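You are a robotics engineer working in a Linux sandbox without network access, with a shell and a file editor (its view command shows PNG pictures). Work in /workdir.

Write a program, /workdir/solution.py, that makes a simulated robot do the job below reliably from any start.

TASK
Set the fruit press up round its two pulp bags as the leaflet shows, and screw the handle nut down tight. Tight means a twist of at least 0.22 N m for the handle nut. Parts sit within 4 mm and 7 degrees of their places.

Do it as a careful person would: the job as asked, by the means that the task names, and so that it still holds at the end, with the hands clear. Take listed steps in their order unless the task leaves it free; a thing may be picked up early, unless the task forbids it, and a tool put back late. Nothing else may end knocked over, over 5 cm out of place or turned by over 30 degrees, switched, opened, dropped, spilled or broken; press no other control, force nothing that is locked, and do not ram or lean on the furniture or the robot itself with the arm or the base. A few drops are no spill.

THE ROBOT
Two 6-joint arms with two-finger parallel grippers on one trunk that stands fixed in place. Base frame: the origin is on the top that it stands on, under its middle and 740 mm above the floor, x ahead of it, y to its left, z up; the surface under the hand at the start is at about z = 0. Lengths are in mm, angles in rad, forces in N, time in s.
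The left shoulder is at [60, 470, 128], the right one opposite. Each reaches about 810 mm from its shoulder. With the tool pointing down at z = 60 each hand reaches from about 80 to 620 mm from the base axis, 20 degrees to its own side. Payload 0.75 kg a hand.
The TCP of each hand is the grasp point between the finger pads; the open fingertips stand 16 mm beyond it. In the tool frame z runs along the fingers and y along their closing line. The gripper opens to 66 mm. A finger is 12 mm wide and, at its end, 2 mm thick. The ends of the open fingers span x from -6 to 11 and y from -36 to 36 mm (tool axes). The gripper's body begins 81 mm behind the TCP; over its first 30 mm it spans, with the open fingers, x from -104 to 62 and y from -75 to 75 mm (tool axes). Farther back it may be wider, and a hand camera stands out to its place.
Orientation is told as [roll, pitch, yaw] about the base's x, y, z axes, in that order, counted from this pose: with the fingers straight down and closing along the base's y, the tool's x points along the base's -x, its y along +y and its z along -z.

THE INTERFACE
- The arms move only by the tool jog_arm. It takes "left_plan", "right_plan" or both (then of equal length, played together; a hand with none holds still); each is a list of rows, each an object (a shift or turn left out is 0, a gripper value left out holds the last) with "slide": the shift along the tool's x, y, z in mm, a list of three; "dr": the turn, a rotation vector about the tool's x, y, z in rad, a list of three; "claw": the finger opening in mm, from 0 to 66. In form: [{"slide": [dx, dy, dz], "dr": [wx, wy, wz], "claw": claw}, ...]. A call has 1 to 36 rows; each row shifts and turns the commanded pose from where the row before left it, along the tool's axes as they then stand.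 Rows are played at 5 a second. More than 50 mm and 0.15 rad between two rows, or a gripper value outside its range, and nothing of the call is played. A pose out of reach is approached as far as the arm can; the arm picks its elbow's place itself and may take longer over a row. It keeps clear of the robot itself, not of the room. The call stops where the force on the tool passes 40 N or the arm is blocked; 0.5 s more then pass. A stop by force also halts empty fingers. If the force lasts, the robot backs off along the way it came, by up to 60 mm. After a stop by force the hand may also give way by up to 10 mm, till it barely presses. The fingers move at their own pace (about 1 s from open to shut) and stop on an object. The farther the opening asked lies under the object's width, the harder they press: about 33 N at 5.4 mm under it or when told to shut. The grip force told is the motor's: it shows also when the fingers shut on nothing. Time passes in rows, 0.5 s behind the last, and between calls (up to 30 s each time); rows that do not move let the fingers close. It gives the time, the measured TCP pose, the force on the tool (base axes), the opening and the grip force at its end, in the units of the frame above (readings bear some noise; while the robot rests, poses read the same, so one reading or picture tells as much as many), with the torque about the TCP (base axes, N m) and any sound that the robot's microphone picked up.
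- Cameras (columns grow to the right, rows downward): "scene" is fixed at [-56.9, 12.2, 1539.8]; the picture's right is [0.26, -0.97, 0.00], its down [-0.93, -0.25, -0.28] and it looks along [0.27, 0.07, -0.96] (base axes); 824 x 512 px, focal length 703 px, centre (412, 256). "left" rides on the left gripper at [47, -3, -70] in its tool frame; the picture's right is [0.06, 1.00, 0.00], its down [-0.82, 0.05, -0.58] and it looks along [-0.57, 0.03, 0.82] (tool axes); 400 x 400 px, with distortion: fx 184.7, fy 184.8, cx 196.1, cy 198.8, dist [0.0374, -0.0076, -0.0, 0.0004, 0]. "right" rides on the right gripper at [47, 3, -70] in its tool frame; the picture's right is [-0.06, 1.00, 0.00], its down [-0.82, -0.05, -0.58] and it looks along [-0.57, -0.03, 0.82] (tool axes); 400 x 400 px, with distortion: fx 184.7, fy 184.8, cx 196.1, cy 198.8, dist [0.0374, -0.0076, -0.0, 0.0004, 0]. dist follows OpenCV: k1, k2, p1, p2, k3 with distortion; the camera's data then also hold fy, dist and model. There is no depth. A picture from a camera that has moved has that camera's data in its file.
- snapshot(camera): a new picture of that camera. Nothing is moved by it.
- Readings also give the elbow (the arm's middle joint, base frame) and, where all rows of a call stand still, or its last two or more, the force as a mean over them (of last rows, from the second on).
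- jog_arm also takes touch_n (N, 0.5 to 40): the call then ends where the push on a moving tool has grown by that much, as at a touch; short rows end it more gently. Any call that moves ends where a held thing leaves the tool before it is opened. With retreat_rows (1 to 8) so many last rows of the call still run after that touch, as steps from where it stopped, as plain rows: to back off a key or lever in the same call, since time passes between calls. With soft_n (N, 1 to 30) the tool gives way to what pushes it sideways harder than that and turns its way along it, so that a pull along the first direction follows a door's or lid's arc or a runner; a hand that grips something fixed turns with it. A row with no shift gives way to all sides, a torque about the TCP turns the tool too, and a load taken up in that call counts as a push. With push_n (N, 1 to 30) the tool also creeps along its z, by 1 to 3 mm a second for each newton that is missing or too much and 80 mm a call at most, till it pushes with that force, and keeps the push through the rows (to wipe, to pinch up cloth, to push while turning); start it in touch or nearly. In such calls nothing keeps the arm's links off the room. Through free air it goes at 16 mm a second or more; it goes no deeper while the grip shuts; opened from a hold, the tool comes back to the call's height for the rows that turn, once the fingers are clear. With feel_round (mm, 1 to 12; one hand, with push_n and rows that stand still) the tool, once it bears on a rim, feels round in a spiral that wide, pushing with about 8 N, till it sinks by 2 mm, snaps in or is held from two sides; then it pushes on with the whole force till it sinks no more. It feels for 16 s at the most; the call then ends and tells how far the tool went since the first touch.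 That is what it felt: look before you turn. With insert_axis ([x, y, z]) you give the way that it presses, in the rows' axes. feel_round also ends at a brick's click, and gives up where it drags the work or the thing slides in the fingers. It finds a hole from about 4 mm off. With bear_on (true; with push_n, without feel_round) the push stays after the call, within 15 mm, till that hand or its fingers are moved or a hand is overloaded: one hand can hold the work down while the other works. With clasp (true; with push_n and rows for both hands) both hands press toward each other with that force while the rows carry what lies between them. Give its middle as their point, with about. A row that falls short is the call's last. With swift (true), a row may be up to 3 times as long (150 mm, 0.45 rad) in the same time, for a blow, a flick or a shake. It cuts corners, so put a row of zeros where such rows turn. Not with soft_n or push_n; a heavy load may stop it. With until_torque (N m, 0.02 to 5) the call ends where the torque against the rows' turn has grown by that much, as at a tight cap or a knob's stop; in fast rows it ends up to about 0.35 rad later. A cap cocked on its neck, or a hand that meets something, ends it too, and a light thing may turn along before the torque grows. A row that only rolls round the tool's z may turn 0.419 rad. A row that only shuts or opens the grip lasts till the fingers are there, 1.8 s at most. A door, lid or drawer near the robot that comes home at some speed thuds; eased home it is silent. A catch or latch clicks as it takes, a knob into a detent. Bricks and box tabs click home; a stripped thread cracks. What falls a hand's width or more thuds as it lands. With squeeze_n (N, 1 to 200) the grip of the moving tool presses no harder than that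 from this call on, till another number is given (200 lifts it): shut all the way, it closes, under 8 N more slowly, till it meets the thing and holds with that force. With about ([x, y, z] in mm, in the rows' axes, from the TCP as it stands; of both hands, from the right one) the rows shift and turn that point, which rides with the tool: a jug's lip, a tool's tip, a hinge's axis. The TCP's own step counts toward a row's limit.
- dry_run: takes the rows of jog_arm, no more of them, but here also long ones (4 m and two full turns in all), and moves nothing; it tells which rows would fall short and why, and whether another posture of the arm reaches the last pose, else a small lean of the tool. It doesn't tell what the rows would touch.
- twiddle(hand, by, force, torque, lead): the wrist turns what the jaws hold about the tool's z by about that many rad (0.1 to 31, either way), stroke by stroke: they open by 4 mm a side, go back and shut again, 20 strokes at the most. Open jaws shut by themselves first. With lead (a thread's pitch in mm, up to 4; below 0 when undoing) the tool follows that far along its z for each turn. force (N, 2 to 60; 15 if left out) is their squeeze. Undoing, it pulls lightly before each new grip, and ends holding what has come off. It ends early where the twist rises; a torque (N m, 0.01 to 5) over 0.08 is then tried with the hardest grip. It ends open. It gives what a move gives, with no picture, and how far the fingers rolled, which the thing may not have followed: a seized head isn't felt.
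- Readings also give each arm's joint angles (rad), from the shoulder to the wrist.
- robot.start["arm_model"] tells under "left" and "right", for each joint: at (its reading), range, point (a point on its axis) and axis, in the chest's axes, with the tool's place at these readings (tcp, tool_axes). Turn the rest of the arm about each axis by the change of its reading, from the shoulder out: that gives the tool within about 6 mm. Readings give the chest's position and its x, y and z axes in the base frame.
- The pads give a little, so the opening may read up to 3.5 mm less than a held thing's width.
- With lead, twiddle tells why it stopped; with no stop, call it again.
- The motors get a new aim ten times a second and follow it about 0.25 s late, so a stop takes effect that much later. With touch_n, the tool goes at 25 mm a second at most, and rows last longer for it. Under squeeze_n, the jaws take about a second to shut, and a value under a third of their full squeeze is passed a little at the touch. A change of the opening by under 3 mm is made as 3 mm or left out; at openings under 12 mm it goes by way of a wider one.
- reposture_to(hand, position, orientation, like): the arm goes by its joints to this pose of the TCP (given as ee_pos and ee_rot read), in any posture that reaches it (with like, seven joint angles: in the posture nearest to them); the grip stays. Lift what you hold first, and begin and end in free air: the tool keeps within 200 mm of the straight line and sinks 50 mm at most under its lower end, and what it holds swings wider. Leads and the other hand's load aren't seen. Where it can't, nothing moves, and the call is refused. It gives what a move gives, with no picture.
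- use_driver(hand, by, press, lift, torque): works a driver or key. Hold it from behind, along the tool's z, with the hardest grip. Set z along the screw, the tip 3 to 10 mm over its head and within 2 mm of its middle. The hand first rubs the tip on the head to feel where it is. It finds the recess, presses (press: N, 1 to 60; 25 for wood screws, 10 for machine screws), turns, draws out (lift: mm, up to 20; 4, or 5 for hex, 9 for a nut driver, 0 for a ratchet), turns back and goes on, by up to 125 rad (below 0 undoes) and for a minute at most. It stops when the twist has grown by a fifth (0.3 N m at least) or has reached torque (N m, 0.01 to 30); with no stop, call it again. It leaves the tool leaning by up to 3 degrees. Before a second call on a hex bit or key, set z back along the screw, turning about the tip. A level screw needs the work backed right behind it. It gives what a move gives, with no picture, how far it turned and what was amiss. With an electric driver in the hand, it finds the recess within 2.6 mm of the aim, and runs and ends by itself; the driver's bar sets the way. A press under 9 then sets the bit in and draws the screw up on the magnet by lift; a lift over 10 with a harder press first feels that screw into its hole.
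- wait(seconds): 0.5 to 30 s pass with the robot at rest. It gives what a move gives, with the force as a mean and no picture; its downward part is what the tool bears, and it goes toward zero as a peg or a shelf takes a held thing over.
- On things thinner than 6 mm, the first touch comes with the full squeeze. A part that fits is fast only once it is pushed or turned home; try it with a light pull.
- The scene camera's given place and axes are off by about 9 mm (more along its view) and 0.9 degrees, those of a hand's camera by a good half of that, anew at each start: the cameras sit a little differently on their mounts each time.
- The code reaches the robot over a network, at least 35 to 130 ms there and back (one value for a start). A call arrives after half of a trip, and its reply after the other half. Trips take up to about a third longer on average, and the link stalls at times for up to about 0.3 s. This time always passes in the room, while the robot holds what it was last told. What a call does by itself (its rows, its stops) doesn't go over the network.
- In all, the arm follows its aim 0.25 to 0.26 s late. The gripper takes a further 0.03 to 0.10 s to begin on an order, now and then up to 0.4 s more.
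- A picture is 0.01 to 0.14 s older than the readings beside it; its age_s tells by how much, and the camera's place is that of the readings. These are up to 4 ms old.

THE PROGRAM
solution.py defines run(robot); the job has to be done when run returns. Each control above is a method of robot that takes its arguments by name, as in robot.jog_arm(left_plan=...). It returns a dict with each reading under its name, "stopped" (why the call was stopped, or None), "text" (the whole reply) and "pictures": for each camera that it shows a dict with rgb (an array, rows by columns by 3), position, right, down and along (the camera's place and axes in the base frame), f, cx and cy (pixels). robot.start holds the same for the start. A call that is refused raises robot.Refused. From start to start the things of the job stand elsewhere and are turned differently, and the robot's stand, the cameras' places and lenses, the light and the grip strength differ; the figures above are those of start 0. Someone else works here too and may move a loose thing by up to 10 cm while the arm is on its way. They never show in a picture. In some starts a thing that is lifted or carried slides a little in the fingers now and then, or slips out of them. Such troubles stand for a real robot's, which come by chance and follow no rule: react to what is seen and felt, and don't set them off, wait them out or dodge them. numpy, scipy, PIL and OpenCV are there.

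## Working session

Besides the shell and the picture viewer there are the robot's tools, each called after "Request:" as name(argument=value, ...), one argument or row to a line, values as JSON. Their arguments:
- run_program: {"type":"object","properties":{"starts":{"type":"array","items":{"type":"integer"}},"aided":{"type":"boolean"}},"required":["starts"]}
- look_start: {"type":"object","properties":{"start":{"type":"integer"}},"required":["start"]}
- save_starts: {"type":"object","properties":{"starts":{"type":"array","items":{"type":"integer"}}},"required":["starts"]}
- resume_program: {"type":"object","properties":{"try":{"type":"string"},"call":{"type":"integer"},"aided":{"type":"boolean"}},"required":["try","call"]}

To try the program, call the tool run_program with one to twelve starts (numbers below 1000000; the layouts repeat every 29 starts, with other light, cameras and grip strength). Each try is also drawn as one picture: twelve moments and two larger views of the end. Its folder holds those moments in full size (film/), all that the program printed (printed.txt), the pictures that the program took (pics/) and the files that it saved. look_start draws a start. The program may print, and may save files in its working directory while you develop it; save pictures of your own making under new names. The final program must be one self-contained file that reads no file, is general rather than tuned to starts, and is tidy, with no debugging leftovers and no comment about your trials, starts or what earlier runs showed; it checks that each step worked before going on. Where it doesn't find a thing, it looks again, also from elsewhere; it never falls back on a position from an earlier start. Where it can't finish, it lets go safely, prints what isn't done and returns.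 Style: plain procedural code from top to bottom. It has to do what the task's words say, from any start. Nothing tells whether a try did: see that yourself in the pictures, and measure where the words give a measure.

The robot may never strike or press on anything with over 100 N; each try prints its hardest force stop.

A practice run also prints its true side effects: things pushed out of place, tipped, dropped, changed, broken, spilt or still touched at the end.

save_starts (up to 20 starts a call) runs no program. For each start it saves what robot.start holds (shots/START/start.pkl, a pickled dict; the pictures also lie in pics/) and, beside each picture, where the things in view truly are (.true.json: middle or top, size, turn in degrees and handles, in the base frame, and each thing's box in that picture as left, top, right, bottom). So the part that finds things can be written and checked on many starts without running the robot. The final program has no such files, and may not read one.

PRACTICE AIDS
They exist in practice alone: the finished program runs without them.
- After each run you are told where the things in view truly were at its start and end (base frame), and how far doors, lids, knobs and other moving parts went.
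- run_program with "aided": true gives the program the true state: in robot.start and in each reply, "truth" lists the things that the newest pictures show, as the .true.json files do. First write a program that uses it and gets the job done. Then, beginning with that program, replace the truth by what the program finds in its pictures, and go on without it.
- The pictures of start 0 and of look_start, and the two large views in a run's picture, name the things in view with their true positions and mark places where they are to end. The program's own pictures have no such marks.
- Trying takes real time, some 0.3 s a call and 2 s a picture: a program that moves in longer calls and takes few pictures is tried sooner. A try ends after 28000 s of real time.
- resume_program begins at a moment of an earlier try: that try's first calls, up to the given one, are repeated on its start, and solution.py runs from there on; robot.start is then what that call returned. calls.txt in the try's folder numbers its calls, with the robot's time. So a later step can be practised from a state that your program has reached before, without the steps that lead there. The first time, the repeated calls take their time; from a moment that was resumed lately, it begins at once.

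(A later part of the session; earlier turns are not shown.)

```bash
cd /workdir; cat src/90_handle.py
```

```text
# ---------------------------------------------------------------- picking and placing

SQUEEZE = {"bag": 15}
IN_HAND_DOUBT = spread(2.5, 1, 2.5, 1.5, 3, 1.5)
FIXED_DOUBT = spread(0.15, 0.15, 0.15, 0.05, 0.05, 0.1)
SEATED_DOUBT = spread(0.4, 0.4, 0.3, 0.3, 0.3, 0.4)


def make_way(w, move):
    """Parks the free arm if it stands where the working one has to go."""
    other = other_arm(w, move.arm)
    swept = cKDTree(arm_skin(move.arm, holder_postures(move), move.opening))
    if clearance(swept, other, other.joints, other.opening) < 19:
        travel(w, other, PARKED)


def locate(w, arm, thing):
    """Finds the thing afresh in a picture from the hand that is about to take it."""
    view, others = look(w, arm), [item for item in w.things if item is not thing]
    middle = shift(*middle_of(thing))
    nudges = [shift(x, y) @ turn(Z, yaw * DEG) for x, y, yaw in corners((-7, 0, 7), (-7, 0, 7), (-10, 10))]
    trials = []
    for poses in (look_alikes(thing.kind, thing.pose), middle @ nudges @ inv(middle) @ thing.pose):
        for pose in poses:
            trial = make_thing(w, thing.kind, pose, resting_doubt(pose, 4, 5, 2 if thing.held else 0.7))
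            for spans in ((8, 5), (3, 2)):
                adjust([view], [trial], others + [trial], spans, free_views=False)
            trial.merit = trial.support * filling([view], trial, others)[0] - 0.1 * bool(trials)
            trials.append(trial)
        if max(trial.merit for trial in trials) > 0.55:
            break
    best = max(trials, key=lambda trial: trial.merit)
    points = some_points(thing.shape, np.eye(4))
    if best.merit < 0.15 or misfit(best.pose, thing.pose, points) > 12:
        thing.sure = False
        raise RuntimeError(f"a {thing.kind} is no longer as it was")
    thing.pose, thing.merit = best.pose, best.merit


def let_go(w, arm, opening):
    if arm.load:
        arm.load.held, arm.load = False, None
    set_fingers(w, arm, opening)
    glide(w, arm, arm.tool @ shift(z=-55), 9)


def take_hold(w, move):
    """Looks at the thing from close by, goes in and shuts the fingers on it."""
    arm, thing = move.arm, move.thing
    locate(w, arm, thing)
    tool, thing.sure = thing.pose @ move.grip, False
    glide(w, arm, tool @ shift(z=-min(32, 12 + move.width)), 14)
    glide(w, arm, tool, 7)
    arrived = settle(w, arm, tool, 1.2) < 6
    if arrived:
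        set_fingers(w, arm, 0, squeeze_n=SQUEEZE.get(thing.kind, 200))
    if not arrived or not move.width - 7 < arm.opening < max(move.width + 3, move.opening - 8):
        let_go(w, arm, move.opening)
        raise RuntimeError(f"the grip on a {thing.kind} missed")


def note_load(move, stance):
    """Notes that the thing now rides with the hand, and how it may be laid down."""
    arm, thing = move.arm, move.thing
    arm.load, arm.grip, arm.held_width, arm.stance = thing, inv(move.hold), arm.opening, stance
    thing.held = thing.sure = True


def pick(w, move):
    arm = move.arm
    take_hold(w, move)
    note_load(move, shift(*-arm.tool[:3, 3]) @ arm.tool @ inv(move.hold))
    lifted = move.lift @ arm.tool
    glide(w, arm, lifted, 8)
    settle(w, arm, lifted, 4)
    arm.held_width = arm.opening


def press_parts(w):
    """The base and all that is in the press, as fixed marks for the cameras."""
    marks = [thing for thing in w.things if thing.kind == "base" or thing.placed]
    for thing in marks:
        thing.doubt = FIXED_DOUBT if thing.kind == "base" else SEATED_DOUBT
    return marks + [make_thing(w, "spindle", marks[0].pose, FIXED_DOUBT)]


def fit_to_press(w, views, thing, span, carrier=None):
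    """Fits the thing in views that are themselves fitted to the press."""
    marks = press_parts(w)
    poses = [mark.pose for mark in marks]
    for spans in ((span, 0.6 * span), (2.5, 2)):
        adjust(views, [thing] + marks, w.things, spans, carrier)
        for mark, pose in zip(marks, poses):
            mark.pose = pose
    if len(views) > 1 and max(view.support for view in views) < 0.25 and follow_press(w, views):
        raise RuntimeError("the press has been pushed aside")


def seek_load(w, arm, views):
    """Finds a load that has sagged or turned in the fingers."""
    thing, pads = arm.load, arm.tool @ shift(*PAD_CENTRE)
    trials = []
    for x, z, degrees in [*corners([0], [0], (0, -8, 8, -17, 17, -27, 27)),
                          *corners((-6, 6), (-6, 6), (0, -12, 12)), (0, 15, 0)]:
        pose = pads @ shift(x, 0, z) @ turn(Y, degrees * DEG) @ inv(pads) @ arm.tool @ arm.grip
        trial = make_thing(w, thing.kind, pose, thing.doubt)
        scene = [trial if item is thing else item for item in w.things]
        adjust(views, [trial], scene, (9, 5, 2.5), free_views=False)
        trial.merit = trial.support * filling(views, trial, scene)[0] - norm((x, z, degrees)) / 300
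        trials.append(trial)
    thing.pose = max(trials, key=lambda trial: trial.merit).pose


def measure_load(w, arm, watcher, span, doubtful=False):
    """Measures how the load sits in the fingers, against the press."""
    thing = arm.load
    thing.doubt = twists(inv(arm.grip) @ shift(*PAD_CENTRE)) @ IN_HAND_DOUBT
    if not doubtful:
        views = [look(w, camera) for camera in (arm, watcher) if camera]
        fit_to_press(w, views, thing, span, views[0])
    if doubtful or thing.support < 0.3:
        views = [look(w, camera) for camera in (arm, watcher) if camera]
        seek_load(w, arm, views)
        fit_to_press(w, views, thing, 5, views[0])
    arm.grip = inv(arm.tool) @ thing.pose


def foot_points(arm):
    shape = arm.load.shape
    return apply(arm.grip, corners(*np.c_[shape.low, shape.high][:2] * 0.8, [0]))


def bring_over(w, move, station, watcher):
    """Holds the load at the station, as the cameras see it."""
    arm = move.arm
    for attempt in range(3):
        settle(w, arm, station @ inv(arm.grip), 1.5, foot_points(arm))
        measure_load(w, arm, watcher, 5)
        if misfit(arm.tool, station @ inv(arm.grip), foot_points(arm)) < 3:
            break
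    settle(w, arm, station @ inv(arm.grip), 0.9, foot_points(arm))


def height_over(thing, seat):
    return thing.pose[Z, 3] - seat[Z, 3]


def jiggle(w, arm):
    """Shakes the load a little sideways and about its upright, to let it drop into its place."""
    pose, phase = arm.load.pose, np.linspace(0, 1, 34)[1:]
    swell = np.sin(np.pi * phase) ** 0.7
    poses = (shift(*(5 * swell * [np.cos(8 * np.pi * phase), np.sin(8 * np.pi * phase)])) @ pose
             @ turn(Z, 2.5 * DEG * swell * np.sin(5 * np.pi * phase)))
    drive(w, arm, solve_joints(arm, poses @ inv(arm.grip)), 5)


def lower(w, arm, seat, jiggles=2):
    """Lowers the load to its seat in short steps, until it meets something; tells whether it got there."""
    owed = 0.0
    while height_over(arm.load, seat) > 0.3:
        height = height_over(arm.load, seat)
        if owed > 3.5 and height < 3:
            break
        if owed > 6:
            if not jiggles:
                return False
            jiggles, step = jiggles - 1, 0
            jiggle(w, arm)
        else:
            step = min(height + 1.2, 9, 9 - owed)
            aside = np.clip(0.5 * (seat - arm.load.pose)[:2, 3], -1, 1)
            glide(w, arm, shift(*aside, -step) @ arm.tool, 3)
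        owed = max(0, owed + step - height + height_over(arm.load, seat))
    return True


def enter(w, arm, stations):
    """Lowers the load to the last station; one that goes in aslant is levelled on the way."""
    for aslant, level in zip(stations[:-1:2], stations[1::2]):
        if not lower(w, arm, aslant):
            return False
        glide(w, arm, level @ inv(arm.grip), 4)
    return lower(w, arm, stations[-1])


def put(w, move, watcher):
    arm, (far, near, *rest) = move.arm, move.stations
    travel(w, arm, solve_joints(arm, far @ inv(arm.grip)))
    measure_load(w, arm, watcher, 10)
    settle(w, arm, far @ inv(arm.grip), 2 if move.goal == "press" else 6, foot_points(arm))
    for attempt in range(4):
        glide(w, arm, near @ inv(arm.grip), 6)
        bring_over(w, move, near, watcher)
        if move.goal == "table":
            lower(w, arm, move.seat, 0)
        if move.goal == "table" or enter(w, arm, rest):
            return let_go(w, arm, move.opening)
    raise RuntimeError(f"a {move.thing.kind} does not go down into its place")


def check_seat(w, move):
    """Looks whether the thing sits in its place, and marks it as placed if so."""
    thing, views, fits = move.thing, [look(w, arm) for arm in w.arms], []
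    for drop in (12, 0) if thing.kind == "nut" else (0,):
        thing.pose, thing.doubt = shift(z=-drop) @ move.seat, spread(1.2, 1.2, 1, 1.2, 1.2, 1.5)
        fit_to_press(w, views, thing, 5)
        fits.append((thing.support, thing.pose))
    support, thing.pose = max(fits, key=lambda fit: fit[0])
    thing.placed = thing.sure = (support > 0.25 and filling(views, thing, w.things)[0] > 0.6
                                 and sits_in(thing, move.seat))
    if not thing.placed:
        raise RuntimeError(f"a {thing.kind} does not sit right")


def hand_over(w, move):
    """Brings the load to where the hands meet, and lets the other hand take it."""
    giver, onward = move.arm, move.onward
    travel(w, giver, solve_joints(giver, move.seat @ inv(giver.grip)))
    facing = reach(onward.arm, move.thing.pose @ onward.grip @ shift(z=-STANDOFF))
    if np.isnan(facing).any() or not go(w, onward.arm, facing, onward.opening):
        raise RuntimeError("the hands cannot meet")
    measure_load(w, giver, onward.arm, 10, True)
    take_hold(w, onward)
    let_go(w, giver, move.opening)
    note_load(onward, np.eye(4))


def post_watcher(w, move):
    """Takes the free hand to where it sees the thing arrive; returns that arm, or None."""
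    vantage, watcher = plan_watch(w, move), other_arm(w, move.arm)
    return watcher if vantage is not None and go(w, watcher, vantage, WIDE_OPEN) else None


def carry_out(w, move):
    """Makes the move. After an unusual grip it only lifts and measures the thing, to be planned anew."""
    arm, thing, w.move = move.arm, move.thing, move
    w.attempt = arm, thing.pose @ move.grip
    make_way(w, move)
    if not arm.load:
        travel(w, arm, holder_postures(move)[0], move.opening)
    if not arm.load and not move.usual:
        pick(w, move)
        return measure_load(w, arm, None, 10, True)
    watcher = None if move.goal == "hand" else post_watcher(w, move)
    if not arm.load:
        pick(w, move)
    w.attempt = arm, move.seat @ move.hold
    if move.goal == "hand":
        return hand_over(w, move)
    put(w, move, watcher)
    if move.goal == "press":
        return check_seat(w, move)
    thing.pose, thing.regrips, thing.sure = move.seat, thing.regrips + 1, standing(move.seat)
    return locate(w, arm, thing)
```

```bash
cd /workdir; cat src/30_parts.py; sed -n 1,200p src/80_plan.py
```

```text
# ---------------------------------------------------------------- the shapes of the things

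def outline(points, z):
    return np.c_[np.array(points, float), np.full(len(points), float(z))]


def circle(radius, z, count=24, centre=(0, 0), start=0.0):
    angles = start + np.arange(count) * 2 * np.pi / count
    return outline(radius * np.c_[np.cos(angles), np.sin(angles)] + centre, z)


def oblong(half_x, half_y, z, centre=(0, 0)):
    return outline(np.array([[1, 1], [-1, 1], [-1, -1], [1, -1]]) * (half_x, half_y) + centre, z)


def arc(radius, half_angle, count):
    angles = np.linspace(-half_angle, half_angle, count)
    return radius * np.c_[np.cos(angles), np.sin(angles)]


def loft(rings, hollow=False):
    """Vertices and triangles of the solid through these rings; a hollow one closes on itself."""
    count, levels = len(rings[0]), len(rings)
    here, ahead = np.arange(count), np.roll(np.arange(count), -1)
    faces = []
    for level in range(levels if hollow else levels - 1):
        low, high = level * count, (level + 1) % levels * count
        faces += [np.c_[low + here, low + ahead, high + ahead],
                  np.c_[low + here, high + ahead, high + here]]
    if not hollow:
        hub, top = np.full(count, levels * count), (levels - 1) * count
        faces += [np.c_[hub, ahead, here], np.c_[hub + 1, top + here, top + ahead]]
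        rings = list(rings) + [rings[0].mean(0), rings[-1].mean(0)]
    return np.vstack(rings), np.vstack(faces)


def lathe(profile, count=24, centre=(0, 0), hollow=False, start=0.0):
    return loft([circle(radius, z, count, centre, start) for radius, z in profile], hollow)


def box(half_x, half_y, low, high, centre=(0, 0)):
    return loft([oblong(half_x, half_y, z, centre) for z in (low, high)])


def moved(pose, solid):
    return apply(pose, solid[0]), solid[1]


def rod(start, end, radius):
    """A round bar between two points of the x-z plane."""
    run = np.subtract(end, start)
    return moved(shift(start[0], 0, start[1]) @ turn(Y, np.arctan2(*run)),
                 lathe([(radius, 0), (radius, norm(run))], 10))


def skin_points(triangles, spacing):
    """Points all over the triangles, about so far apart."""
    points = []
    for triangle in triangles:
        sides = norm(np.roll(triangle, 1, 0) - np.roll(triangle, 2, 0), axis=1)
        apex, first, second = np.roll(triangle, -sides.argmin(), 0)
        across = np.linspace(first, second, int(2 * sides.min() / spacing) + 2)
        along = np.linspace(0, 1, int(2 * sides.max() / spacing) + 2)[:, None, None]
        points.append((apex + along * (across - apex)).reshape(-1, 3))
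    points = np.vstack(points)
    cells = np.round(points / spacing).astype(int) @ [1 << 24, 1 << 12, 1]
    return points[np.unique(cells, return_index=True)[1]]


def make_shape(colour, solids, marks=(), crease=0.85, spacing=2.5):
    """Faces, edges and skin of a thing; marks are outlines drawn on faces that look up."""
    triangles, edges = [], []
    for vertices, faces in solids:
        corner = vertices[faces]
        normals = unit(np.cross(corner[:, 1] - corner[:, 0], corner[:, 2] - corner[:, 0]))
        ends = np.vstack([faces[:, [0, 1]], faces[:, [1, 2]], faces[:, [2, 0]]])
        order = np.argsort(ends.min(1) * len(vertices) + ends.max(1), kind="stable")
        one, other = normals[order[0::2] % len(faces)], normals[order[1::2] % len(faces)]
        edge = np.concatenate([vertices[ends[order[0::2]]], one[:, None], other[:, None]], 1)
        edges.append(edge[(one * other).sum(1) < 0.9999])
        triangles.append(corner)
    for mark in marks:
        up = np.tile([0, 0, 1.0], (len(mark), 1))
        edges.append(np.stack([mark, np.roll(mark, -1, 0), up, up], 1))
    triangles, edges = np.vstack(triangles), np.vstack(edges)
    bend = (edges[:, 2] * edges[:, 3]).sum(1)
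    skin = skin_points(triangles, spacing)
    low, high = triangles.min((0, 1)), triangles.max((0, 1))
    return Record(colour=colour, triangles=triangles, edges=edges, drawn=bend > 0.9999,
                  sharp=(bend < crease) | (bend > 0.9999), skin=skin, low=low, high=high,
                  middle=(low + high) / 2, radius=norm(skin - (low + high) / 2, axis=1).max())


SPINDLE = [(7.5, 56), (7.5, 245), (5.2, 253)]
RACK_FLOOR = 8.0


def spindle_shape():
    return make_shape("grey", [lathe(SPINDLE, 12)], crease=0.75)


def base_shape():
    solids = [lathe([(102.5, 38.1), (112, 67.1), (106.9, 67.1), (99.1, 49)], 48),
              lathe(SPINDLE, 12), box(10, 20, 49, 56.2), rod((-105, 44.5), (-132, 39), 6.8)]
    for leg in turn(Z, np.arange(3) * 120 * DEG):
        solids += [moved(leg, lathe([(16, 0), (16, 5.5)], 16, (112.6, 0))),
                   moved(leg, rod((114.7, 6), (89.4, 42), 9))]
    return make_shape("red", solids, crease=0.75)


def floor_shape():
    octagon = [(apothem / np.cos(np.pi / 8), z)
               for apothem, z in ((59.5, 6), (58, 21.8), (55.35, 21.8), (55.35, 6))]
    wedge = loft([outline([(63.7, -tip), (74.4, -heel), (74.4, heel), (63.7, tip)], z)
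                  for tip, heel, z in ((3.07, 7.35, 6), (1.44, 5.83, 21.75))])
    solids = [lathe([(80, 0), (80, 24), (76, 24), (73.55, 6)], 48),
              lathe(octagon, 8, hollow=True, start=np.pi / 8)]
    solids += [moved(turn(Z, (k + 0.5) * np.pi / 4), wedge) for k in range(8)]
    solids += [box(8.6, 15.2, 6, 16.5, (0, y)) for y in (-38.7, 38.7)]
    return make_shape("grey", solids, [oblong(10.4, 20.6, 6.02)])


def stave_shape():
    return make_shape("wood", [loft([
        outline(np.r_[arc(radius, np.arcsin(21 / radius), 7), [(60, 21), (60, -21)]] - (66.5, 0), z)
        for radius, z in ((73, 0), (73, 94), (69.2, 94.01), (69.2, 112), (66, 120))])])


def bag_shape():
    return make_shape("purple", [loft([
        outline(arc(radius, np.arccos(flat / radius), 15) - (31, 0), z)
        for radius, flat, z in ((49.2, 12, 0), (51.7, 11.2, 6.5), (51.2, 11.2, 87.6),
                                (48.1, 12.1, 91.5))])], crease=-2)


def hoop_shape():
    ring = lathe([(72.8, 0), (72.8, 17.6), (70.8, 17.6), (70.8, 0)], 48, hollow=True)
    return make_shape("dark", [ring] + [box(5.5, 11, 0.8, 17.2, (0, y)) for y in (-82.5, 82.5)])


def board_shape():
    rim = arc(58.5, np.arccos(0.84 / 58.5), 19)
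    stations = [0, 6, 12, 18]
    notch = np.c_[np.interp(range(19), stations, [0.84, 9.5, 9.5, 0.84]),
                  np.interp(range(19), stations, [-9.7, -9.7, 9.7, 9.7])]
    slab = loft([np.array([(*inner, 0), (*inner, 15.6), (*outer, 15.6), (*outer, 0)])
                 for inner, outer in zip(notch, rim)])
    pegs = [lathe([(4.9, 15.6), (4.9, 36), (2.7, 40)], 12, (24, y)) for y in (-26, 26)]
    return make_shape("wood", [moved(shift(-29.5), solid) for solid in [slab] + pegs], crease=0.8)


def block_shape():
    return make_shape("wood", [box(41, 12, 0, 34)],
                      [circle(5.5, 34.01, 16, (x, 0)) for x in (-24, 24)])


def plate_shape():
    return make_shape("green", [box(20, 52, 0, 21.8)], [circle(8.6, 21.81, 16)])


def washer_shape():
    return make_shape("brass", [lathe([(20.6, 0), (20.6, 11), (9, 11), (9, 0)], hollow=True)])


def nut_shape():
    solids = [lathe([(17.5, 0), (17.5, 33.7), (8.3, 33.7), (8.3, 0)], hollow=True)]
    ball = [(9.2 * np.sin(a), 16 - 9.2 * np.cos(a)) for a in np.linspace(0.2, np.pi - 0.2, 7)]
    for side in (1, -1):
        solids += [rod((side * 15, 16), (side * 56, 16), 5), lathe(ball, 12, (side * 56, 0))]
    return make_shape("red", solids, crease=0.6)


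def rack_shape():
    return make_shape("wood", [box(50, 144.9, 0, RACK_FLOOR)] + [
        box(4.2, 145, 0, 28.3, (x, 0)) for x in (-46.2, -22.2, 22.2, 46.2)], spacing=4)


def leaflet_shape():
    return make_shape("pale", [moved(turn(Y, 29.5 * DEG), box(1, 211, 1, 305))], spacing=6)


# How to make each shape, how many there are, and after how many degrees it looks the same again.
KINDS = {kind: Record(make=make, count=count, period=period) for kind, make, count, period in (
    ("base", base_shape, 1, 360), ("rack", rack_shape, 1, 180), ("leaflet", leaflet_shape, 1, 360),
    ("floor", floor_shape, 1, 180), ("bag", bag_shape, 2, 360), ("hoop", hoop_shape, 1, 180),
    ("plate", plate_shape, 1, 180), ("washer", washer_shape, 1, 15), ("nut", nut_shape, 1, 180),
    ("stave", stave_shape, 8, 360), ("board", board_shape, 2, 360), ("block", block_shape, 2, 180),
    ("spindle", spindle_shape, 0, 15))}

MASSES = {"floor": 0.47, "bag": 0.32, "hoop": 0.2, "nut": 0.2}

# These are the same upside down.
REVERSIBLE = ("bag", "hoop", "block", "plate", "washer")


def flips(shape):
    """No turn, and a half turn about each axis through the middle of the shape."""
    middle = shift(*shape.middle)
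    return middle @ [np.eye(4), *(turn(axis, np.pi) for axis in (X, Y, Z))] @ inv(middle)


# ---------------------------------------------------------------- ways to hold the things

PAD_CENTRE = np.array([4, 0, 9.0])
GAPE = 11.0
ROUND = range(0, 360, 30)

# Grips for a thing that stands: the pads' x and y, the lowest z of the fingertips, the tool's
# azimuths, the width between the pads and a price for being second best.
GRIPS = {
    "floor": [(x, y, 7.5, [azimuth], 56.5, 0) for x, azimuth in ((-5, 0), (5, 180)) for y in (-51.75, 51.75)]
             + [(0, 34, 7.5, [-90], 17, 10), (0, -34, 7.5, [90], 17, 10)],
    "bag": [(0.2 - y * y / 400, y, 73, [90, -90], 41 - y * y / 200, abs(y) / 20)
            for y in (-19, 0, 19)],
    "stave": [(-1.9, 0, 96, [90, -90], 9.2, 0), (-2.5, 0, 92, [0, 180], 42, 0.5),
              (-2.1, -12, 96, [90], 9, 3), (-2.1, 12, 96, [-90], 9, 3)],
    "hoop": [(0, y, 7.6, [0, 180], 22.7, 0) for y in (-82.15, 82.15)],
    "board": [(-5.5, y, 19, ROUND, 9.8, 0) for y in (-26, 26)],
    "block": [(x, 0, 15, [0, 180], 24, 0) for x in (-22, 0, 22)]
             + [(-28, 0, 22, [0], 24, 4), (28, 0, 22, [180], 24, 4)],
    "plate": [(0, y, 5, [90, -90], 40, abs(y) / 60) for y in (-28, -15, 0, 15, 28)],
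    "washer": [(0, 0, 2, ROUND, 41, 0)],
    "nut": [(0, 0, z, [-25, 0, 25, 155, 180, 205], 35, price) for z, price in ((14, 0), (21, 3))]}

# Where a thing can be pinched from any side: the x, y and z of the middle between the pads, the
# closing axis, turns about the thing's z that give more such places, the width and a price.
PINCHES = {
    "floor": [([0], [34], [13], X, (0, 180), 17, 5), ([77.5], [0], [18], X, range(0, 360, 45), 5, 7),
              ([0], [50.3], [5], Y, (0, 180), 59.4, 1), ([73], [0], [12], Z, ROUND, 24, 5)],
    "bag": [([0], [0], (24, 46, 68), X, [0], 41, 0), ([-0.7], (-19, 19), (24, 68), X, [0], 39, 1)],
    "stave": [([-1.5], [0], range(15, 100, 15), Y, [0], 42, 0), ([-1.9], [0], [103], X, [0], 9, 1),
              ([-0.5], (-12, 0, 12), (12, 45, 80), X, [0], 12, 1)],
    "hoop": [([0], [82.15], [9], Y, (0, 180), 22.7, 0), ([0], [82], [9], X, (0, 180), 11, 5),
             ([71.8], [0], [9], X, ROUND, 2, 4)],
    "board": [([-1.3], (-18, 18), [8], X, [0], 55, 1), ([-18], (-42, -24, 24, 42), [8], Z, [0], 15.6, 1),
              ([12], (-20, 0, 20), [8], Z, [0], 15.6, 1)],
    "block": [((-30, -12, 12, 30), [0], [17], Y, [0], 24, 0), ((-33, -12, 12, 33), [0], [17], Z, [0], 34, 1)],
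    "plate": [([0], (-38, -15, 15, 38), [11], X, [0], 40, 0), ([0], (-38, -20, 20, 38), [11], Z, [0], 22, 1)],
    "washer": [([0], [0], [5.5], X, ROUND, 41, 0), ([14], [0], [5.5], Z, ROUND, 11, 1)],
    "nut": [([0], [0], (6, 17, 28), Y, (-25, 0, 25), 35, 0), ([0], (-10, 10), [17], Z, [0], 34, 1),
            ((-28, 28), [0], [16], Y, [0], 10, 4), ((-28, 28), [0], [16], Z, [0], 10, 4)]}
CLOSING = {X: turn(Z, np.pi / 2), Y: np.eye(4), Z: turn(X, np.pi / 2)}


def grip_set(poses, holds, widths, openings, prices):
    """Grips: the tool's poses in the thing's frame before and after the fingers shut, and so on."""
    return Record(poses=poses, holds=holds, widths=widths, openings=openings, prices=prices)


def subset(grips, keep):
    return Record(**{name: values[keep] for name, values in vars(grips).items()})


def hand_fits(shape, grips):
    """Which grips keep the open hand off the thing."""
    gaps = cKDTree(shape.skin).query(apply(grips.poses, hand_centres(grips.openings)),
                                     distance_upper_bound=25)[0] - HAND[:, 3]
    return gaps.min(1) > 1


def tilt_price(tools):
    return (np.arccos(np.clip(-tools[:, Z, Z], -1, 1)) / (50 * DEG)) ** 2


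def tip_heights(tools, openings):
    """How high the lower fingertip is."""
    return apply(tools, corners((-1, 9), [0], [16]))[..., Z].min(-1) - abs(tools[..., Z, Y]) * openings / 2


def usual_grips(kind, shape):
    poses, facts = [], []
    for x, y, lowest, azimuths, width, price in GRIPS[kind]:
        for azimuth, tilt, roll in corners(azimuths, range(0, 81, 10), (0, 180)) * DEG:
            tool = leaning(azimuth, tilt, roll)
            pad = apply(tool, PAD_CENTRE)[0]
            poses.append(shift(x - pad[X], y - pad[Y], lowest - tip_heights(tool, 0)) @ tool)
            facts.append((width, price))
    poses, (widths, prices) = np.array(poses), np.transpose(facts)
    grips = grip_set(poses, poses, widths, np.minimum(widths + GAPE, WIDE_OPEN), prices + tilt_price(poses))
    return subset(grips, hand_fits(shape, grips))


def all_pinches(w, kind):
    """Tool poses in the thing's frame, widths and prices: the usual grips, and all round each pinch."""
    usual = w.grips[kind]
    poses, facts = list(usual.poses), list(zip(usual.widths, usual.prices - tilt_price(usual.poses)))
    for xs, ys, zs, axis, turns, width, price in PINCHES[kind]:
        for middle in corners(xs, ys, zs):
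            about, side, roll = corners(turns, np.arange(0, 360, 12), (0, 180)).T * DEG
            poses += list(turn(Z, about) @ shift(*middle) @ CLOSING[axis] @ turn(Y, side)
                          @ turn(Z, roll) @ shift(*-PAD_CENTRE))
            facts += [(width, price)] * len(about)
    return np.array(poses), *np.transpose(facts)


def fit_for_use(thing, grips):
    """Those grips that keep the hand off the thing; one that lies may be stood up either way round."""
    grips = subset(grips, hand_fits(thing.shape, grips))
    if thing.kind in REVERSIBLE and not standing(thing.pose):
        grips = subset(grips, np.arange(2 * len(grips.poses)) // 2)
        grips.holds[1::2] = flips(thing.shape)[1] @ grips.holds[1::2]
    return grips


def awkward_grips(w, thing, slants):
    """Grips for a thing however it lies; the fingers meet it at these slants and turn it as they shut."""
    holds, widths, prices = all_pinches(w, thing.kind)
    pinch, slant = np.indices((len(holds), len(slants))).reshape(2, -1)
    degrees = Rotation.from_matrix(slants[:, :3, :3]).magnitude()[slant] / DEG
    openings = np.minimum(widths[pinch] + GAPE + degrees / 2, WIDE_OPEN)
    tools = thing.pose @ holds[pinch] @ slants[slant]
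    rise = np.clip(apply(thing.pose, thing.shape.skin)[:, Z].min() + 1.5 - tip_heights(tools, openings), 0, None)
    holds = holds[pinch] @ shift(x=rise * tools[:, Z, X], z=rise * tools[:, Z, Z])
    grips = grip_set(inv(thing.pose) @ shift(z=rise) @ tools, holds, widths[pinch], openings,
                     prices[pinch] + tilt_price(tools) + rise / 5 + degrees / 8)
    return fit_for_use(thing, subset(grips, (rise < 7) & (tools[:, Z, Z] < 0.1)))


def grip_slants():
    """Turns of the tool away from a grip, about its pads."""
    pivots = [(Z, angle) for angle in range(8, 49, 8)] + [(X, angle) for angle in (12, 24)]
    return np.array([shift(*PAD_CENTRE) @ turn(axis, sense * angle * DEG) @ shift(*(0, aside, 0) - PAD_CENTRE)
                     for axis, angle in pivots for sense in (1, -1) for aside in (-7, 0, 7)])


def rocking_grips(bag):
    """Grips for a bag on its round back: one finger goes under its side, the other rocks it onto that one."""
    hull, poses, holds, prices = shift(-31), [], [], []
    level, lowest = hull @ turn(Z, -np.arcsin(bag.pose[Z, Y])), apply(bag.pose, bag.shape.skin)[:, Z].min()
    for side, tilt, roll in corners((1, -1), (40, 43, 46), (0, 180)):
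        rock = level @ shift(y=7 * side) @ turn(Z, -side * (90 - tilt) * DEG) @ inv(hull)
        for skew, along, _ in corners(range(-30, 31, 10), (-10, 0, 10), [0]):
            hold = (shift(0.2, 0, 46 + along) @ turn(X, (skew - 90 * side) * DEG)
                    @ turn(Z, (90 + roll) * DEG) @ shift(*-PAD_CENTRE))
            tool = bag.pose @ rock @ hold
            hold = hold @ shift(z=(lowest + 1 - tip_heights(tool, WIDE_OPEN)) / tool[Z, Z])
            poses.append(rock @ hold)
            holds.append(hold)
            prices.append(abs(tilt - 42) / 4 + (skew / 15) ** 2 + abs(along) / 10)
    widths = np.full(len(poses), 41.0)
    return fit_for_use(bag, grip_set(np.array(poses), np.array(holds), widths,
                                     np.full_like(widths, WIDE_OPEN), np.array(prices)))


# ---------------------------------------------------------------- planning

STANDOFF, LIFT = 70.0, 38.0
OVER_TABLE = np.array([45, 28, 0])

# In the leaflet's order. For each kind: its offset from the spindle and height over the tray, the
# turns about the spindle that give its places, and the stations on the way there, each as the
# distance outward from the place, the height above it and the outward lean in degrees. The first
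# two are clear of the press; at the last the fingers open. A board goes in aslant, so that its rim
# spreads the staves; the hoop is let go once it is round their tips.
STEPS = {kind: Record(offset=offset, turns=turns, stations=stations)
         for kind, offset, turns, stations in (
    ("floor", (0, 0, 1.2), [0], [(0, 216, 0), (0, 11, 0), (0, 0, 0)]),
    ("bag", (31.5, 0, 7), [0, 180], [(30, 39, 0), (0, 20, 0), (0, 0, 0)]),
    ("stave", (66.5, 0, 7.2), range(0, 360, 45), [(28, 33, 0), (0, 21, 0), (0, 0, 0)]),
    ("hoop", (0, 0, 101.6), [0], [(0, 118, 0), (0, 31, 0), (0, 19.5, 0)]),
    ("board", (29.5, 0, 99.3), [0, 180],
     [(20, 55, 20), (-2.4, 42, 20), (-2.4, 14, 20), (0.7, 18, 0), (0, 0, 0)]),
    ("block", (0, 26, 115), [0, 180], [(18, 42, 0), (0, 28, 0), (0, 0, 0)]),
    ("plate", (0, 0, 149.1), [0], [(0, 70, 0), (0, 59, 0), (0, 0, 0)]),
    ("washer", (0, 0, 171), [0], [(0, 48, 0), (0, 37, 0), (0, 0, 0)]),
    ("nut", (0, 0, 194.6), [0], [(0, 26, 0), (0, 14, 0), (0, 0, 0)]))}


def next_kind(w):
    """The first kind in the leaflet's order that is not all in place."""
    for kind in STEPS:
        if sum(thing.placed for thing in of_kind(w, kind)) < KINDS[kind].count:
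            return kind
    return None


def loose_things(w):
    return [thing for thing in w.things if thing.kind in STEPS and not thing.placed]


def free_places(w, kind):
    """The places still open to this kind; each is a list of poses that look alike."""
    step, alike = STEPS[kind], np.arange(0, 360, max(KINDS[kind].period, 60)) * DEG
    if kind == "nut":
        alike = np.arange(0, 360, 30) * DEG
    places = [w.tray @ turn(Z, angle * DEG) @ shift(*step.offset) @ turn(Z, alike)
              for angle in step.turns]
    taken = [thing.pose[:3, 3] for thing in of_kind(w, kind) if thing.placed]
    return [place for place in places if all(norm(place[0, :3, 3] - spot) > 15 for spot in taken)]


def sits_in(thing, seat, leeway=1.0):
    """Whether the thing is within the allowed 4 mm and 7 degrees of a seat, times the leeway."""
    offset = inv(seat) @ thing.pose
    if thing.kind in ("washer", "nut"):
        offset = offset @ turn(Z, -heading(offset))
    error = pose_step(offset)
    return norm(error[:3]) < 4 * leeway and norm(error[3:]) < 7 * DEG * leeway
```

```bash
cd /workdir; cat src/85_survey.py src/99_run.py src/95_nut.py; cat tmp/tt.sh
```

```text
# ---------------------------------------------------------------- getting to know the table

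# Tool poses of the left arm for the survey: x, y, z, azimuth, tilt, roll; the right one mirrors them.
SURVEY = [(250, 250, 340, -45, 40, 150), (470, 220, 340, -60, 45, 130), (620, 300, 340, -40, 55, 180),
          (600, 410, 340, 0, 50, 160), (430, 410, 340, 20, 25, 110), (240, 130, 340, -90, 45, 90),
          (300, 410, 340, -30, 0, 0), (330, 200, 330, -70, 55, 0), (330, 400, 340, -100, 40, -60),
          (250, 330, 340, -20, 20, -100), (400, 330, 340, 0, 45, -140)]


def make_world(robot):
    w = Record(robot=robot, things=[], arms=[], fixtures=fixtures(), tray=None, move=None,
               attempt=None, last_spot=None, surveys=0,
               shapes={kind: entry.make() for kind, entry in KINDS.items()})
    w.grips = {kind: usual_grips(kind, w.shapes[kind]) for kind in GRIPS}
    for name, sense in (("left", -1), ("right", 1)):
        picture, stand = robot.start["pictures"][name], shift(60, -470.0 * sense, 128)
        arm = Record(name=name, sense=sense, stand=stand, offsets=np.zeros(6), errors=np.zeros(18),
                     lead=np.zeros(6), load=None, failures=[], white=np.array([128, 120, 108.0]))
        arm.lens = Record(fx=picture["f"], fy=picture["fy"], cx=picture["cx"], cy=picture["cy"],
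                          k1=picture["dist"][0], k2=picture["dist"][1])
        arm.told = Record(sense=sense, stand=stand, offsets=np.zeros(6),
                          mount=inv(tool_reading(robot.start, arm)) @ camera_pose(picture))
        arm.mount = mount_from_fingers(arm, picture["rgb"], robot.start[name + "_grip_width"])
        w.arms.append(arm)
    take_readings(w, robot.start)
    return w


def swing(w, arm, goal):
    """Moves the joints straight to the goal; for use high above the table."""
    drive(w, arm, np.linspace(arm.joints, goal, 30)[1:], 44)
    return True


def rise_from_start(w):
    for arm in w.arms:
        outward = unit((arm.tool - arm.stand)[:3, 3] * (1, 1, 0))
        lean = step_pose(np.r_[0, 0, 0, np.cross(outward, (0, 0, 25 * DEG)) @ arm.tool[:3, :3]])
        glide(w, arm, shift(z=max(0, 335 - arm.tool[Z, 3])) @ arm.tool @ lean, 25)
    swing(w, w.arms[1], PARKED)


def survey(w, move):
    """Pictures of the whole table from both hands, each time from somewhat other sides."""
    swerve, w.surveys = (0, 20, -20, 10, -10)[w.surveys % 5], w.surveys + 1
    views = []
    for arm in w.arms:
        move(w, other_arm(w, arm), PARKED)
        room, side = room_round(w, arm), -arm.sense
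        for x, y, z, azimuth, tilt, roll in SURVEY:
            tool = shift(x, side * y, z) @ leaning(*np.array([
                side * (azimuth + swerve), tilt, side * roll]) * DEG)
            goal = np.clip(solve_joints(arm, tool), JOINT_LOW + 0.06, JOINT_HIGH - 0.06)
            if (move is swing or clearance(room, arm, goal, arm.opening) > 20) and move(w, arm, goal):
                views.append(look(w, arm))
    return views


def look_round(w, points, lowest, scene):
    """Pictures of these points from several sides, by the hands that can come near them."""
    views, target = [], points.mean(0)
    arms = sorted(w.arms, key=lambda arm: -norm(arm.stand[:3, 3] - target))
    for arm, wanted in zip(arms, (3, 7)):
        other = other_arm(w, arm)
        for attempt in range(wanted - len(views)):
            vantage = plan_view(w, arm, posed(other, PARKED, WIDE_OPEN), make_room(w), scene, points,
                                [view.pose[:3, 3] for view in views], lowest)
            if vantage is not None and go(w, other, PARKED, WIDE_OPEN) and go(w, arm, vantage, WIDE_OPEN):
                views.append(look(w, arm))
    return views


def top_layer(w):
    """The parts in the press that nothing rests on yet."""
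    for kind in list(STEPS)[::-1]:
        layer = [thing for thing in of_kind(w, kind) if thing.placed]
        if layer:
            return [] if kind == "nut" else layer
    return []


def follow_press(w, views):
    """Moves the press in the scene if the views show it pushed aside; tells whether they do."""
    base = of_kind(w, "base")[0]
    guesses = shift(*corners((0, -12, 12), (0, -12, 12), [0]).T) @ base.pose
    found = best_fit(with_things(w, [thing for thing in w.things if thing is not base]),
                     views, "base", guesses)
    if found.merit < LEAST_MERIT or misfit(found.pose, base.pose, circle(100, 50)) < 3.5:
        return False
    push = found.pose @ inv(base.pose)
    w.tray = push @ w.tray
    for thing in w.things:
        if thing is base or thing.placed:
            thing.pose = push @ thing.pose
    return True


def recheck(w, views, thing):
    """Fits a loose thing afresh if the views show its place, and forgets it if it is not there."""
    seen = filling(views, thing, w.things)[1]
    if seen > 0.8 and standing(thing.pose):
        forget(w, thing)
        found = best_fit(w, views, thing.kind, [thing.pose])
        if found.merit > LEAST_MERIT:
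            thing.sure = thing.sure and found.merit > 0.6 * thing.merit
            thing.pose, thing.merit = found.pose, found.merit
            w.things.append(thing)
    elif seen > 0.8:
        thing.sure = False


def recheck_placed(w, views, thing):
    """Casts doubt on a part in the press if the views show that it has been knocked out of place."""
    share, seen = filling(views, thing, w.things)
    trial = make_thing(w, thing.kind, thing.pose, spread(3, 3, 1.5, 2, 2, 6))
    adjust(views, [trial], [trial if item is thing else item for item in w.things], (7, 4, 2), None, False)
    if seen > 0.8 and (share < 0.55 or (trial.support > 0.3 and not sits_in(trial, thing.pose, 1.3))):
        thing.placed = thing.sure = False


def look_closely(w, thing):
    """Looks at a doubtful thing from several sides and finds it afresh; tells whether it is there."""
    scene = [item for item in w.things if item is not thing]
    views = look_round(w, some_points(thing.shape, thing.pose), 60, scene)
    forget(w, thing)
    found = seek(w, views, thing.kind, [middle_of(thing)], thing.shape.radius + 50, [thing.pose])
    if not found or found.merit < LEAST_MERIT:
        return False
    found.regrips = thing.regrips
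    w.things.append(found)
    if found.kind == next_kind(w):
        found.placed = any(sits_in(found, seat, 0.8) for place in free_places(w, found.kind) for seat in place)
    return True


def search(w, views, spots, reach_out):
    """Seeks the missing parts in these views, and looks closely at all that is doubtful."""
    ruled_out = []
    for _ in range(3):
        for kind in (kind for kind in missing(w) if kind in STEPS):
            hints = [fit.pose for fit in standing_fits(w, views, colour_volume(w, views, [kind]), kind)]
            while kind in missing(w):
                found = seek(w, views, kind, spots, reach_out, hints, ruled_out)
                if not found:
                    break
                found.sure = False
                w.things.append(found)
        mistaken = [middle_of(thing) for thing in loose_things(w)
                    if not thing.sure and not look_closely(w, thing)]
        if not mistaken:
            return
        ruled_out += mistaken


def find_again(w, spot):
    """Looks round the spot of a mishap, and then over the whole table if a thing is still missing."""
    if spot is not None:
        views = look_round(w, points_round(spot), 165, w.things)
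        at_press = norm(w.tray[:2, 3] - spot[:2]) < 200
        if at_press:
            follow_press(w, views)
        for thing in loose_things(w):
            if norm((middle_of(thing) - spot)[:2]) < 260:
                recheck(w, views, thing)
        search(w, views, [spot], 220)
        for thing in top_layer(w) if at_press else []:
            recheck_placed(w, views, thing)
        if not all(thing.sure for thing in w.things):
            search(w, views, [spot], 220)
    for thing in loose_things(w):
        if not thing.sure:
            look_closely(w, thing)
    if missing(w):
        views = survey(w, go)
        for thing in loose_things(w):
            recheck(w, views, thing)
        discover(w, views, [kind for kind in missing(w) if kind not in STEPS])
        search(w, views, corners((110, 350, 590), range(-500, 501, 250), [0]), 170)


# ---------------------------------------------------------------- the job

def holders(w):
    return [arm for arm in w.arms if arm.load]


def back_out(w, arm):
    """Lifts a load that has not found its place clear of it."""
    move, thing = w.move, arm.load
    if move.stations is not None and norm(thing.pose[:2, 3] - move.seat[:2, 3]) < 15:
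        for station in move.stations[::-1]:
            if height_over(thing, station) < 0:
                glide(w, arm, station @ inv(arm.grip), 5)
    elif apply(thing.pose, thing.shape.skin)[:, Z].min() < LIFT / 2:
        glide(w, arm, shift(z=LIFT) @ arm.tool, 8)


def free_hands(w):
    """Draws the hands back from whatever they are close to, and sets down what they hold."""
    for arm in w.arms:
        if arm.load:
            back_out(w, arm)
            measure_load(w, arm, None, 10, True)
        elif finger_gap(w, arm) < 12:
            let_go(w, arm, min(max(arm.opening + GAPE, 20), WIDE_OPEN))
    for _ in range(3):
        for arm in holders(w):
            move = plan_held(w, arm, False)
            if not move:
                raise RuntimeError(f"there is no way to set a {arm.load.kind} down")
            carry_out(w, move)


def work_on(w, spot):
    """Carries on with the job after a mishap at this spot, to its end or to the next mishap."""
    free_hands(w)
    find_again(w, spot)
    for _ in range(80):
        if not next_kind(w):
            return screw_down(w)
        w.attempt, w.last_spot, move = None, None, plan_move(w)
        if not move:
            for thing in of_kind(w, next_kind(w)):
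                thing.sure = thing.placed or thing.held
            raise RuntimeError(f"a {next_kind(w)} is not to be found or not to be reached")
        carry_out(w, move)
    raise RuntimeError("the work does not get on")


def assemble(w):
    """Does the job, trying again after mishaps as long as that gets it further; tells if it is done."""
    placed, fruitless, spot = 0, 0, None
    while fruitless < 10:
        try:
            work_on(w, spot)
            return True
        except (RuntimeError, w.robot.Refused) as mishap:
            print(f"Mishap: {mishap}.")
        spot, now = w.last_spot, sum(thing.placed for thing in w.things)
        placed, fruitless = max(placed, now), 1 if now > placed else fruitless + 1
        for arm in w.arms:
            arm.failures = arm.failures[-6:] if fruitless > 1 else []
        if w.attempt:
            w.attempt[0].failures.append(w.attempt[1])
        w.attempt = None
    return False


def set_down_here(w):
    """Lowers what a hand still holds until it rests on something, and lets it go."""
    for arm in holders(w):
        height = apply(arm.load.pose, arm.load.shape.skin)[:, Z].min()
        lower(w, arm, shift(z=-height) @ arm.load.pose, 0)
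        let_go(w, arm, min(arm.opening + GAPE, WIDE_OPEN))


def park(w):
    for arm in w.arms:
        go(w, arm, PARKED)


def withdraw(w):
    """Leaves the hands empty and clear of the press."""
    for step in (free_hands, set_down_here, park):
        try:
            step(w)
        except (RuntimeError, w.robot.Refused) as mishap:
            print(f"Mishap while withdrawing: {mishap}.")


def run(robot):
    w = make_world(robot)
    rise_from_start(w)
    while not w.things and w.surveys < 3:
        map_table(w, survey(w, swing))
    if w.things and assemble(w):
        print("The press is set up and its nut is tight.")
    else:
        left = [kind for kind in STEPS
                if sum(thing.placed for thing in of_kind(w, kind)) < KINDS[kind].count]
        print(f"Not done: {''.join(f'placing the {kind}, ' for kind in left)}tightening the nut.")
    withdraw(w)


# ---------------------------------------------------------------- screwing the nut down

HUB_WIDTH, OVER_HANDLES, OVER_HUB, PITCH, LOOSE = 35.0, 23.0, 24.0, 2.0, 52.0
NOTCH = 5 * DEG
# Twists in N m, as the motors tell them: the one aimed at, and the least that is taken as tight.
TIGHT, TIGHT_ENOUGH = 0.45, 0.36


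def hub_grip(tilt, roll):
    """A tool pose that holds the nut's hub above its handles, in the nut's frame."""
    tool = leaning(0, tilt, roll)
    pad = apply(tool, PAD_CENTRE + (0, 0, 3))[0]
    return shift(-pad[X], -pad[Y], OVER_HANDLES - tip_heights(tool, 0)) @ tool


def hub_tools(w, wrench, azimuths, heights):
    return w.tray @ turn(Z, azimuths) @ shift(z=heights) @ wrench.grip


def plan_strokes(w, nut):
    """The arm, grip and falling azimuths that give a long, easy stroke round the spindle."""
    room, best, choice = make_room(w, [nut]), 0, None
    heights = height_over(nut, w.tray) + np.array([-14, OVER_HUB - 5])
    for arm in w.arms:
        ahead = inv(w.tray) @ arm.stand
        azimuths = np.arctan2(-ahead[Y, 3], -ahead[X, 3]) + NOTCH * np.arange(15, -16, -1)
        for tilt, roll in corners(range(10, 61, 5), (0, 180), [0])[:, :2] * DEG:
            wrench = Record(arm=arm, grip=hub_grip(tilt, roll))
            tools = hub_tools(w, wrench, azimuths[:, None], heights)
            easy = rate(room, arm, tools, np.full(len(tools), LOOSE), None) < 3
            span = min(np.argmin(np.r_[half, False]) for half in (easy[15:], easy[15::-1])) - 1
            if span * np.cos(tilt) > best:
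                best, choice = span * np.cos(tilt), wrench
                wrench.azimuths = azimuths[15 - span:16 + span]
    if choice is None:
        raise RuntimeError("no hand can turn the nut")
    return choice


def hub_azimuth(w, wrench):
    """The azimuth that the hand has got to."""
    middle = wrench.azimuths.mean()
    return middle + wrap(heading(inv(w.tray) @ wrench.arm.tool @ inv(wrench.grip)) - middle)


def grip_hub(w, wrench, nut):
    """Looks how far down the nut is, and takes its hub at the beginning of a stroke."""
    arm = wrench.arm
    nut.placed, nut.doubt = False, spread(0.5, 0.5, 1.5, 1, 1, 10)
    fit_to_press(w, [look(w, arm)], nut, 6)
    nut.placed = True
    settle(w, arm, hub_tools(w, wrench, wrench.azimuths[0], height_over(nut, w.tray)), 1.6)
    set_fingers(w, arm, 0, squeeze_n=200)
    if abs(arm.opening - HUB_WIDTH) > 4:
        raise RuntimeError("the grip on the nut's hub missed")


def turn_hub(w, wrench, nut, azimuths, pace, **options):
    """Turns the nut through these azimuths, bearing lightly on it; tells whether the twist rose."""
    arm, start = wrench.arm, hub_azimuth(w, wrench)
    heights = height_over(nut, w.tray) - 1.5 + PITCH * (azimuths - start) / (2 * np.pi)
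    stop = drive(w, arm, solve_joints(arm, hub_tools(w, wrench, azimuths, heights)), pace, **options)
    turned = hub_azimuth(w, wrench) - start
    nut.pose = nut.pose @ turn(Z, turned) @ shift(z=PITCH * turned / (2 * np.pi))
    return bool(stop) or arm.torque[Z] > 0.2


def tighten(w, wrench):
    """Turns on in small steps until the nut is tight; returns the greatest twist."""
    arm, peak = wrench.arm, 0.0
    for _ in range(14):
        glide(w, arm, w.tray @ turn(Z, -3.5 * DEG) @ inv(w.tray) @ arm.tool, 8)
        peak = max(peak, arm.torque[Z])
        if peak > TIGHT or (peak > TIGHT_ENOUGH and arm.torque[Z] < peak - 0.1):
            break
    return peak


def swing_back(w, wrench, nut):
    """Lets go of the hub and takes the open fingers back over the handles."""
    set_fingers(w, wrench.arm, LOOSE)
    azimuths = np.linspace(hub_azimuth(w, wrench), wrench.azimuths[0], 25)[1:]
    heights = height_over(nut, w.tray) + np.minimum(6, 1.5 * np.minimum(range(2, 26), range(23, -1, -1)))
    drive(w, wrench.arm, solve_joints(wrench.arm, hub_tools(w, wrench, azimuths, heights)), 44)


def screw_down(w):
    """Runs the nut down to the washer stroke by stroke, and tightens it."""
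    nut, washer = of_kind(w, "nut")[0], of_kind(w, "washer")[0]
    wrench, w.attempt = plan_strokes(w, nut), None
    arm, snug = wrench.arm, False
    first = hub_tools(w, wrench, wrench.azimuths[0], height_over(nut, w.tray))
    travel(w, other_arm(w, arm), PARKED)
    travel(w, arm, solve_joints(arm, shift(z=OVER_HUB) @ first), LOOSE)
    glide(w, arm, first, 7)
    for _ in range(40):
        grip_hub(w, wrench, nut)
        gap = height_over(nut, washer.pose) - washer.shape.high[Z]
        if snug and tighten(w, wrench) > TIGHT_ENOUGH:
            set_fingers(w, arm, LOOSE)
            glide(w, arm, shift(z=OVER_HUB + 6) @ arm.tool, 7)
            if gap > 3:
                raise RuntimeError("the nut binds before it is down")
            return
        snug = not snug and turn_hub(w, wrench, nut, wrench.azimuths[1:], 44 if gap > 2.2 else 26,
                                     until_torque=0.25 if gap > 2.2 else 0.15)
        swing_back(w, wrench, nut)
    raise RuntimeError("the nut does not get tight")
#!/bin/bash
# tt.sh RUN from to [grep -v pattern]
awk -F'[][ ]' -v a=$2 -v b=$3 '$2>=a && $2<=b' /workdir/runs/$1/trace.txt | grep -Ev "${4:-zzzz}" | sed -E 's/ views .*//; s/ cpu [0-9]+//; s/ +/ /g' | cut -c1-150
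```

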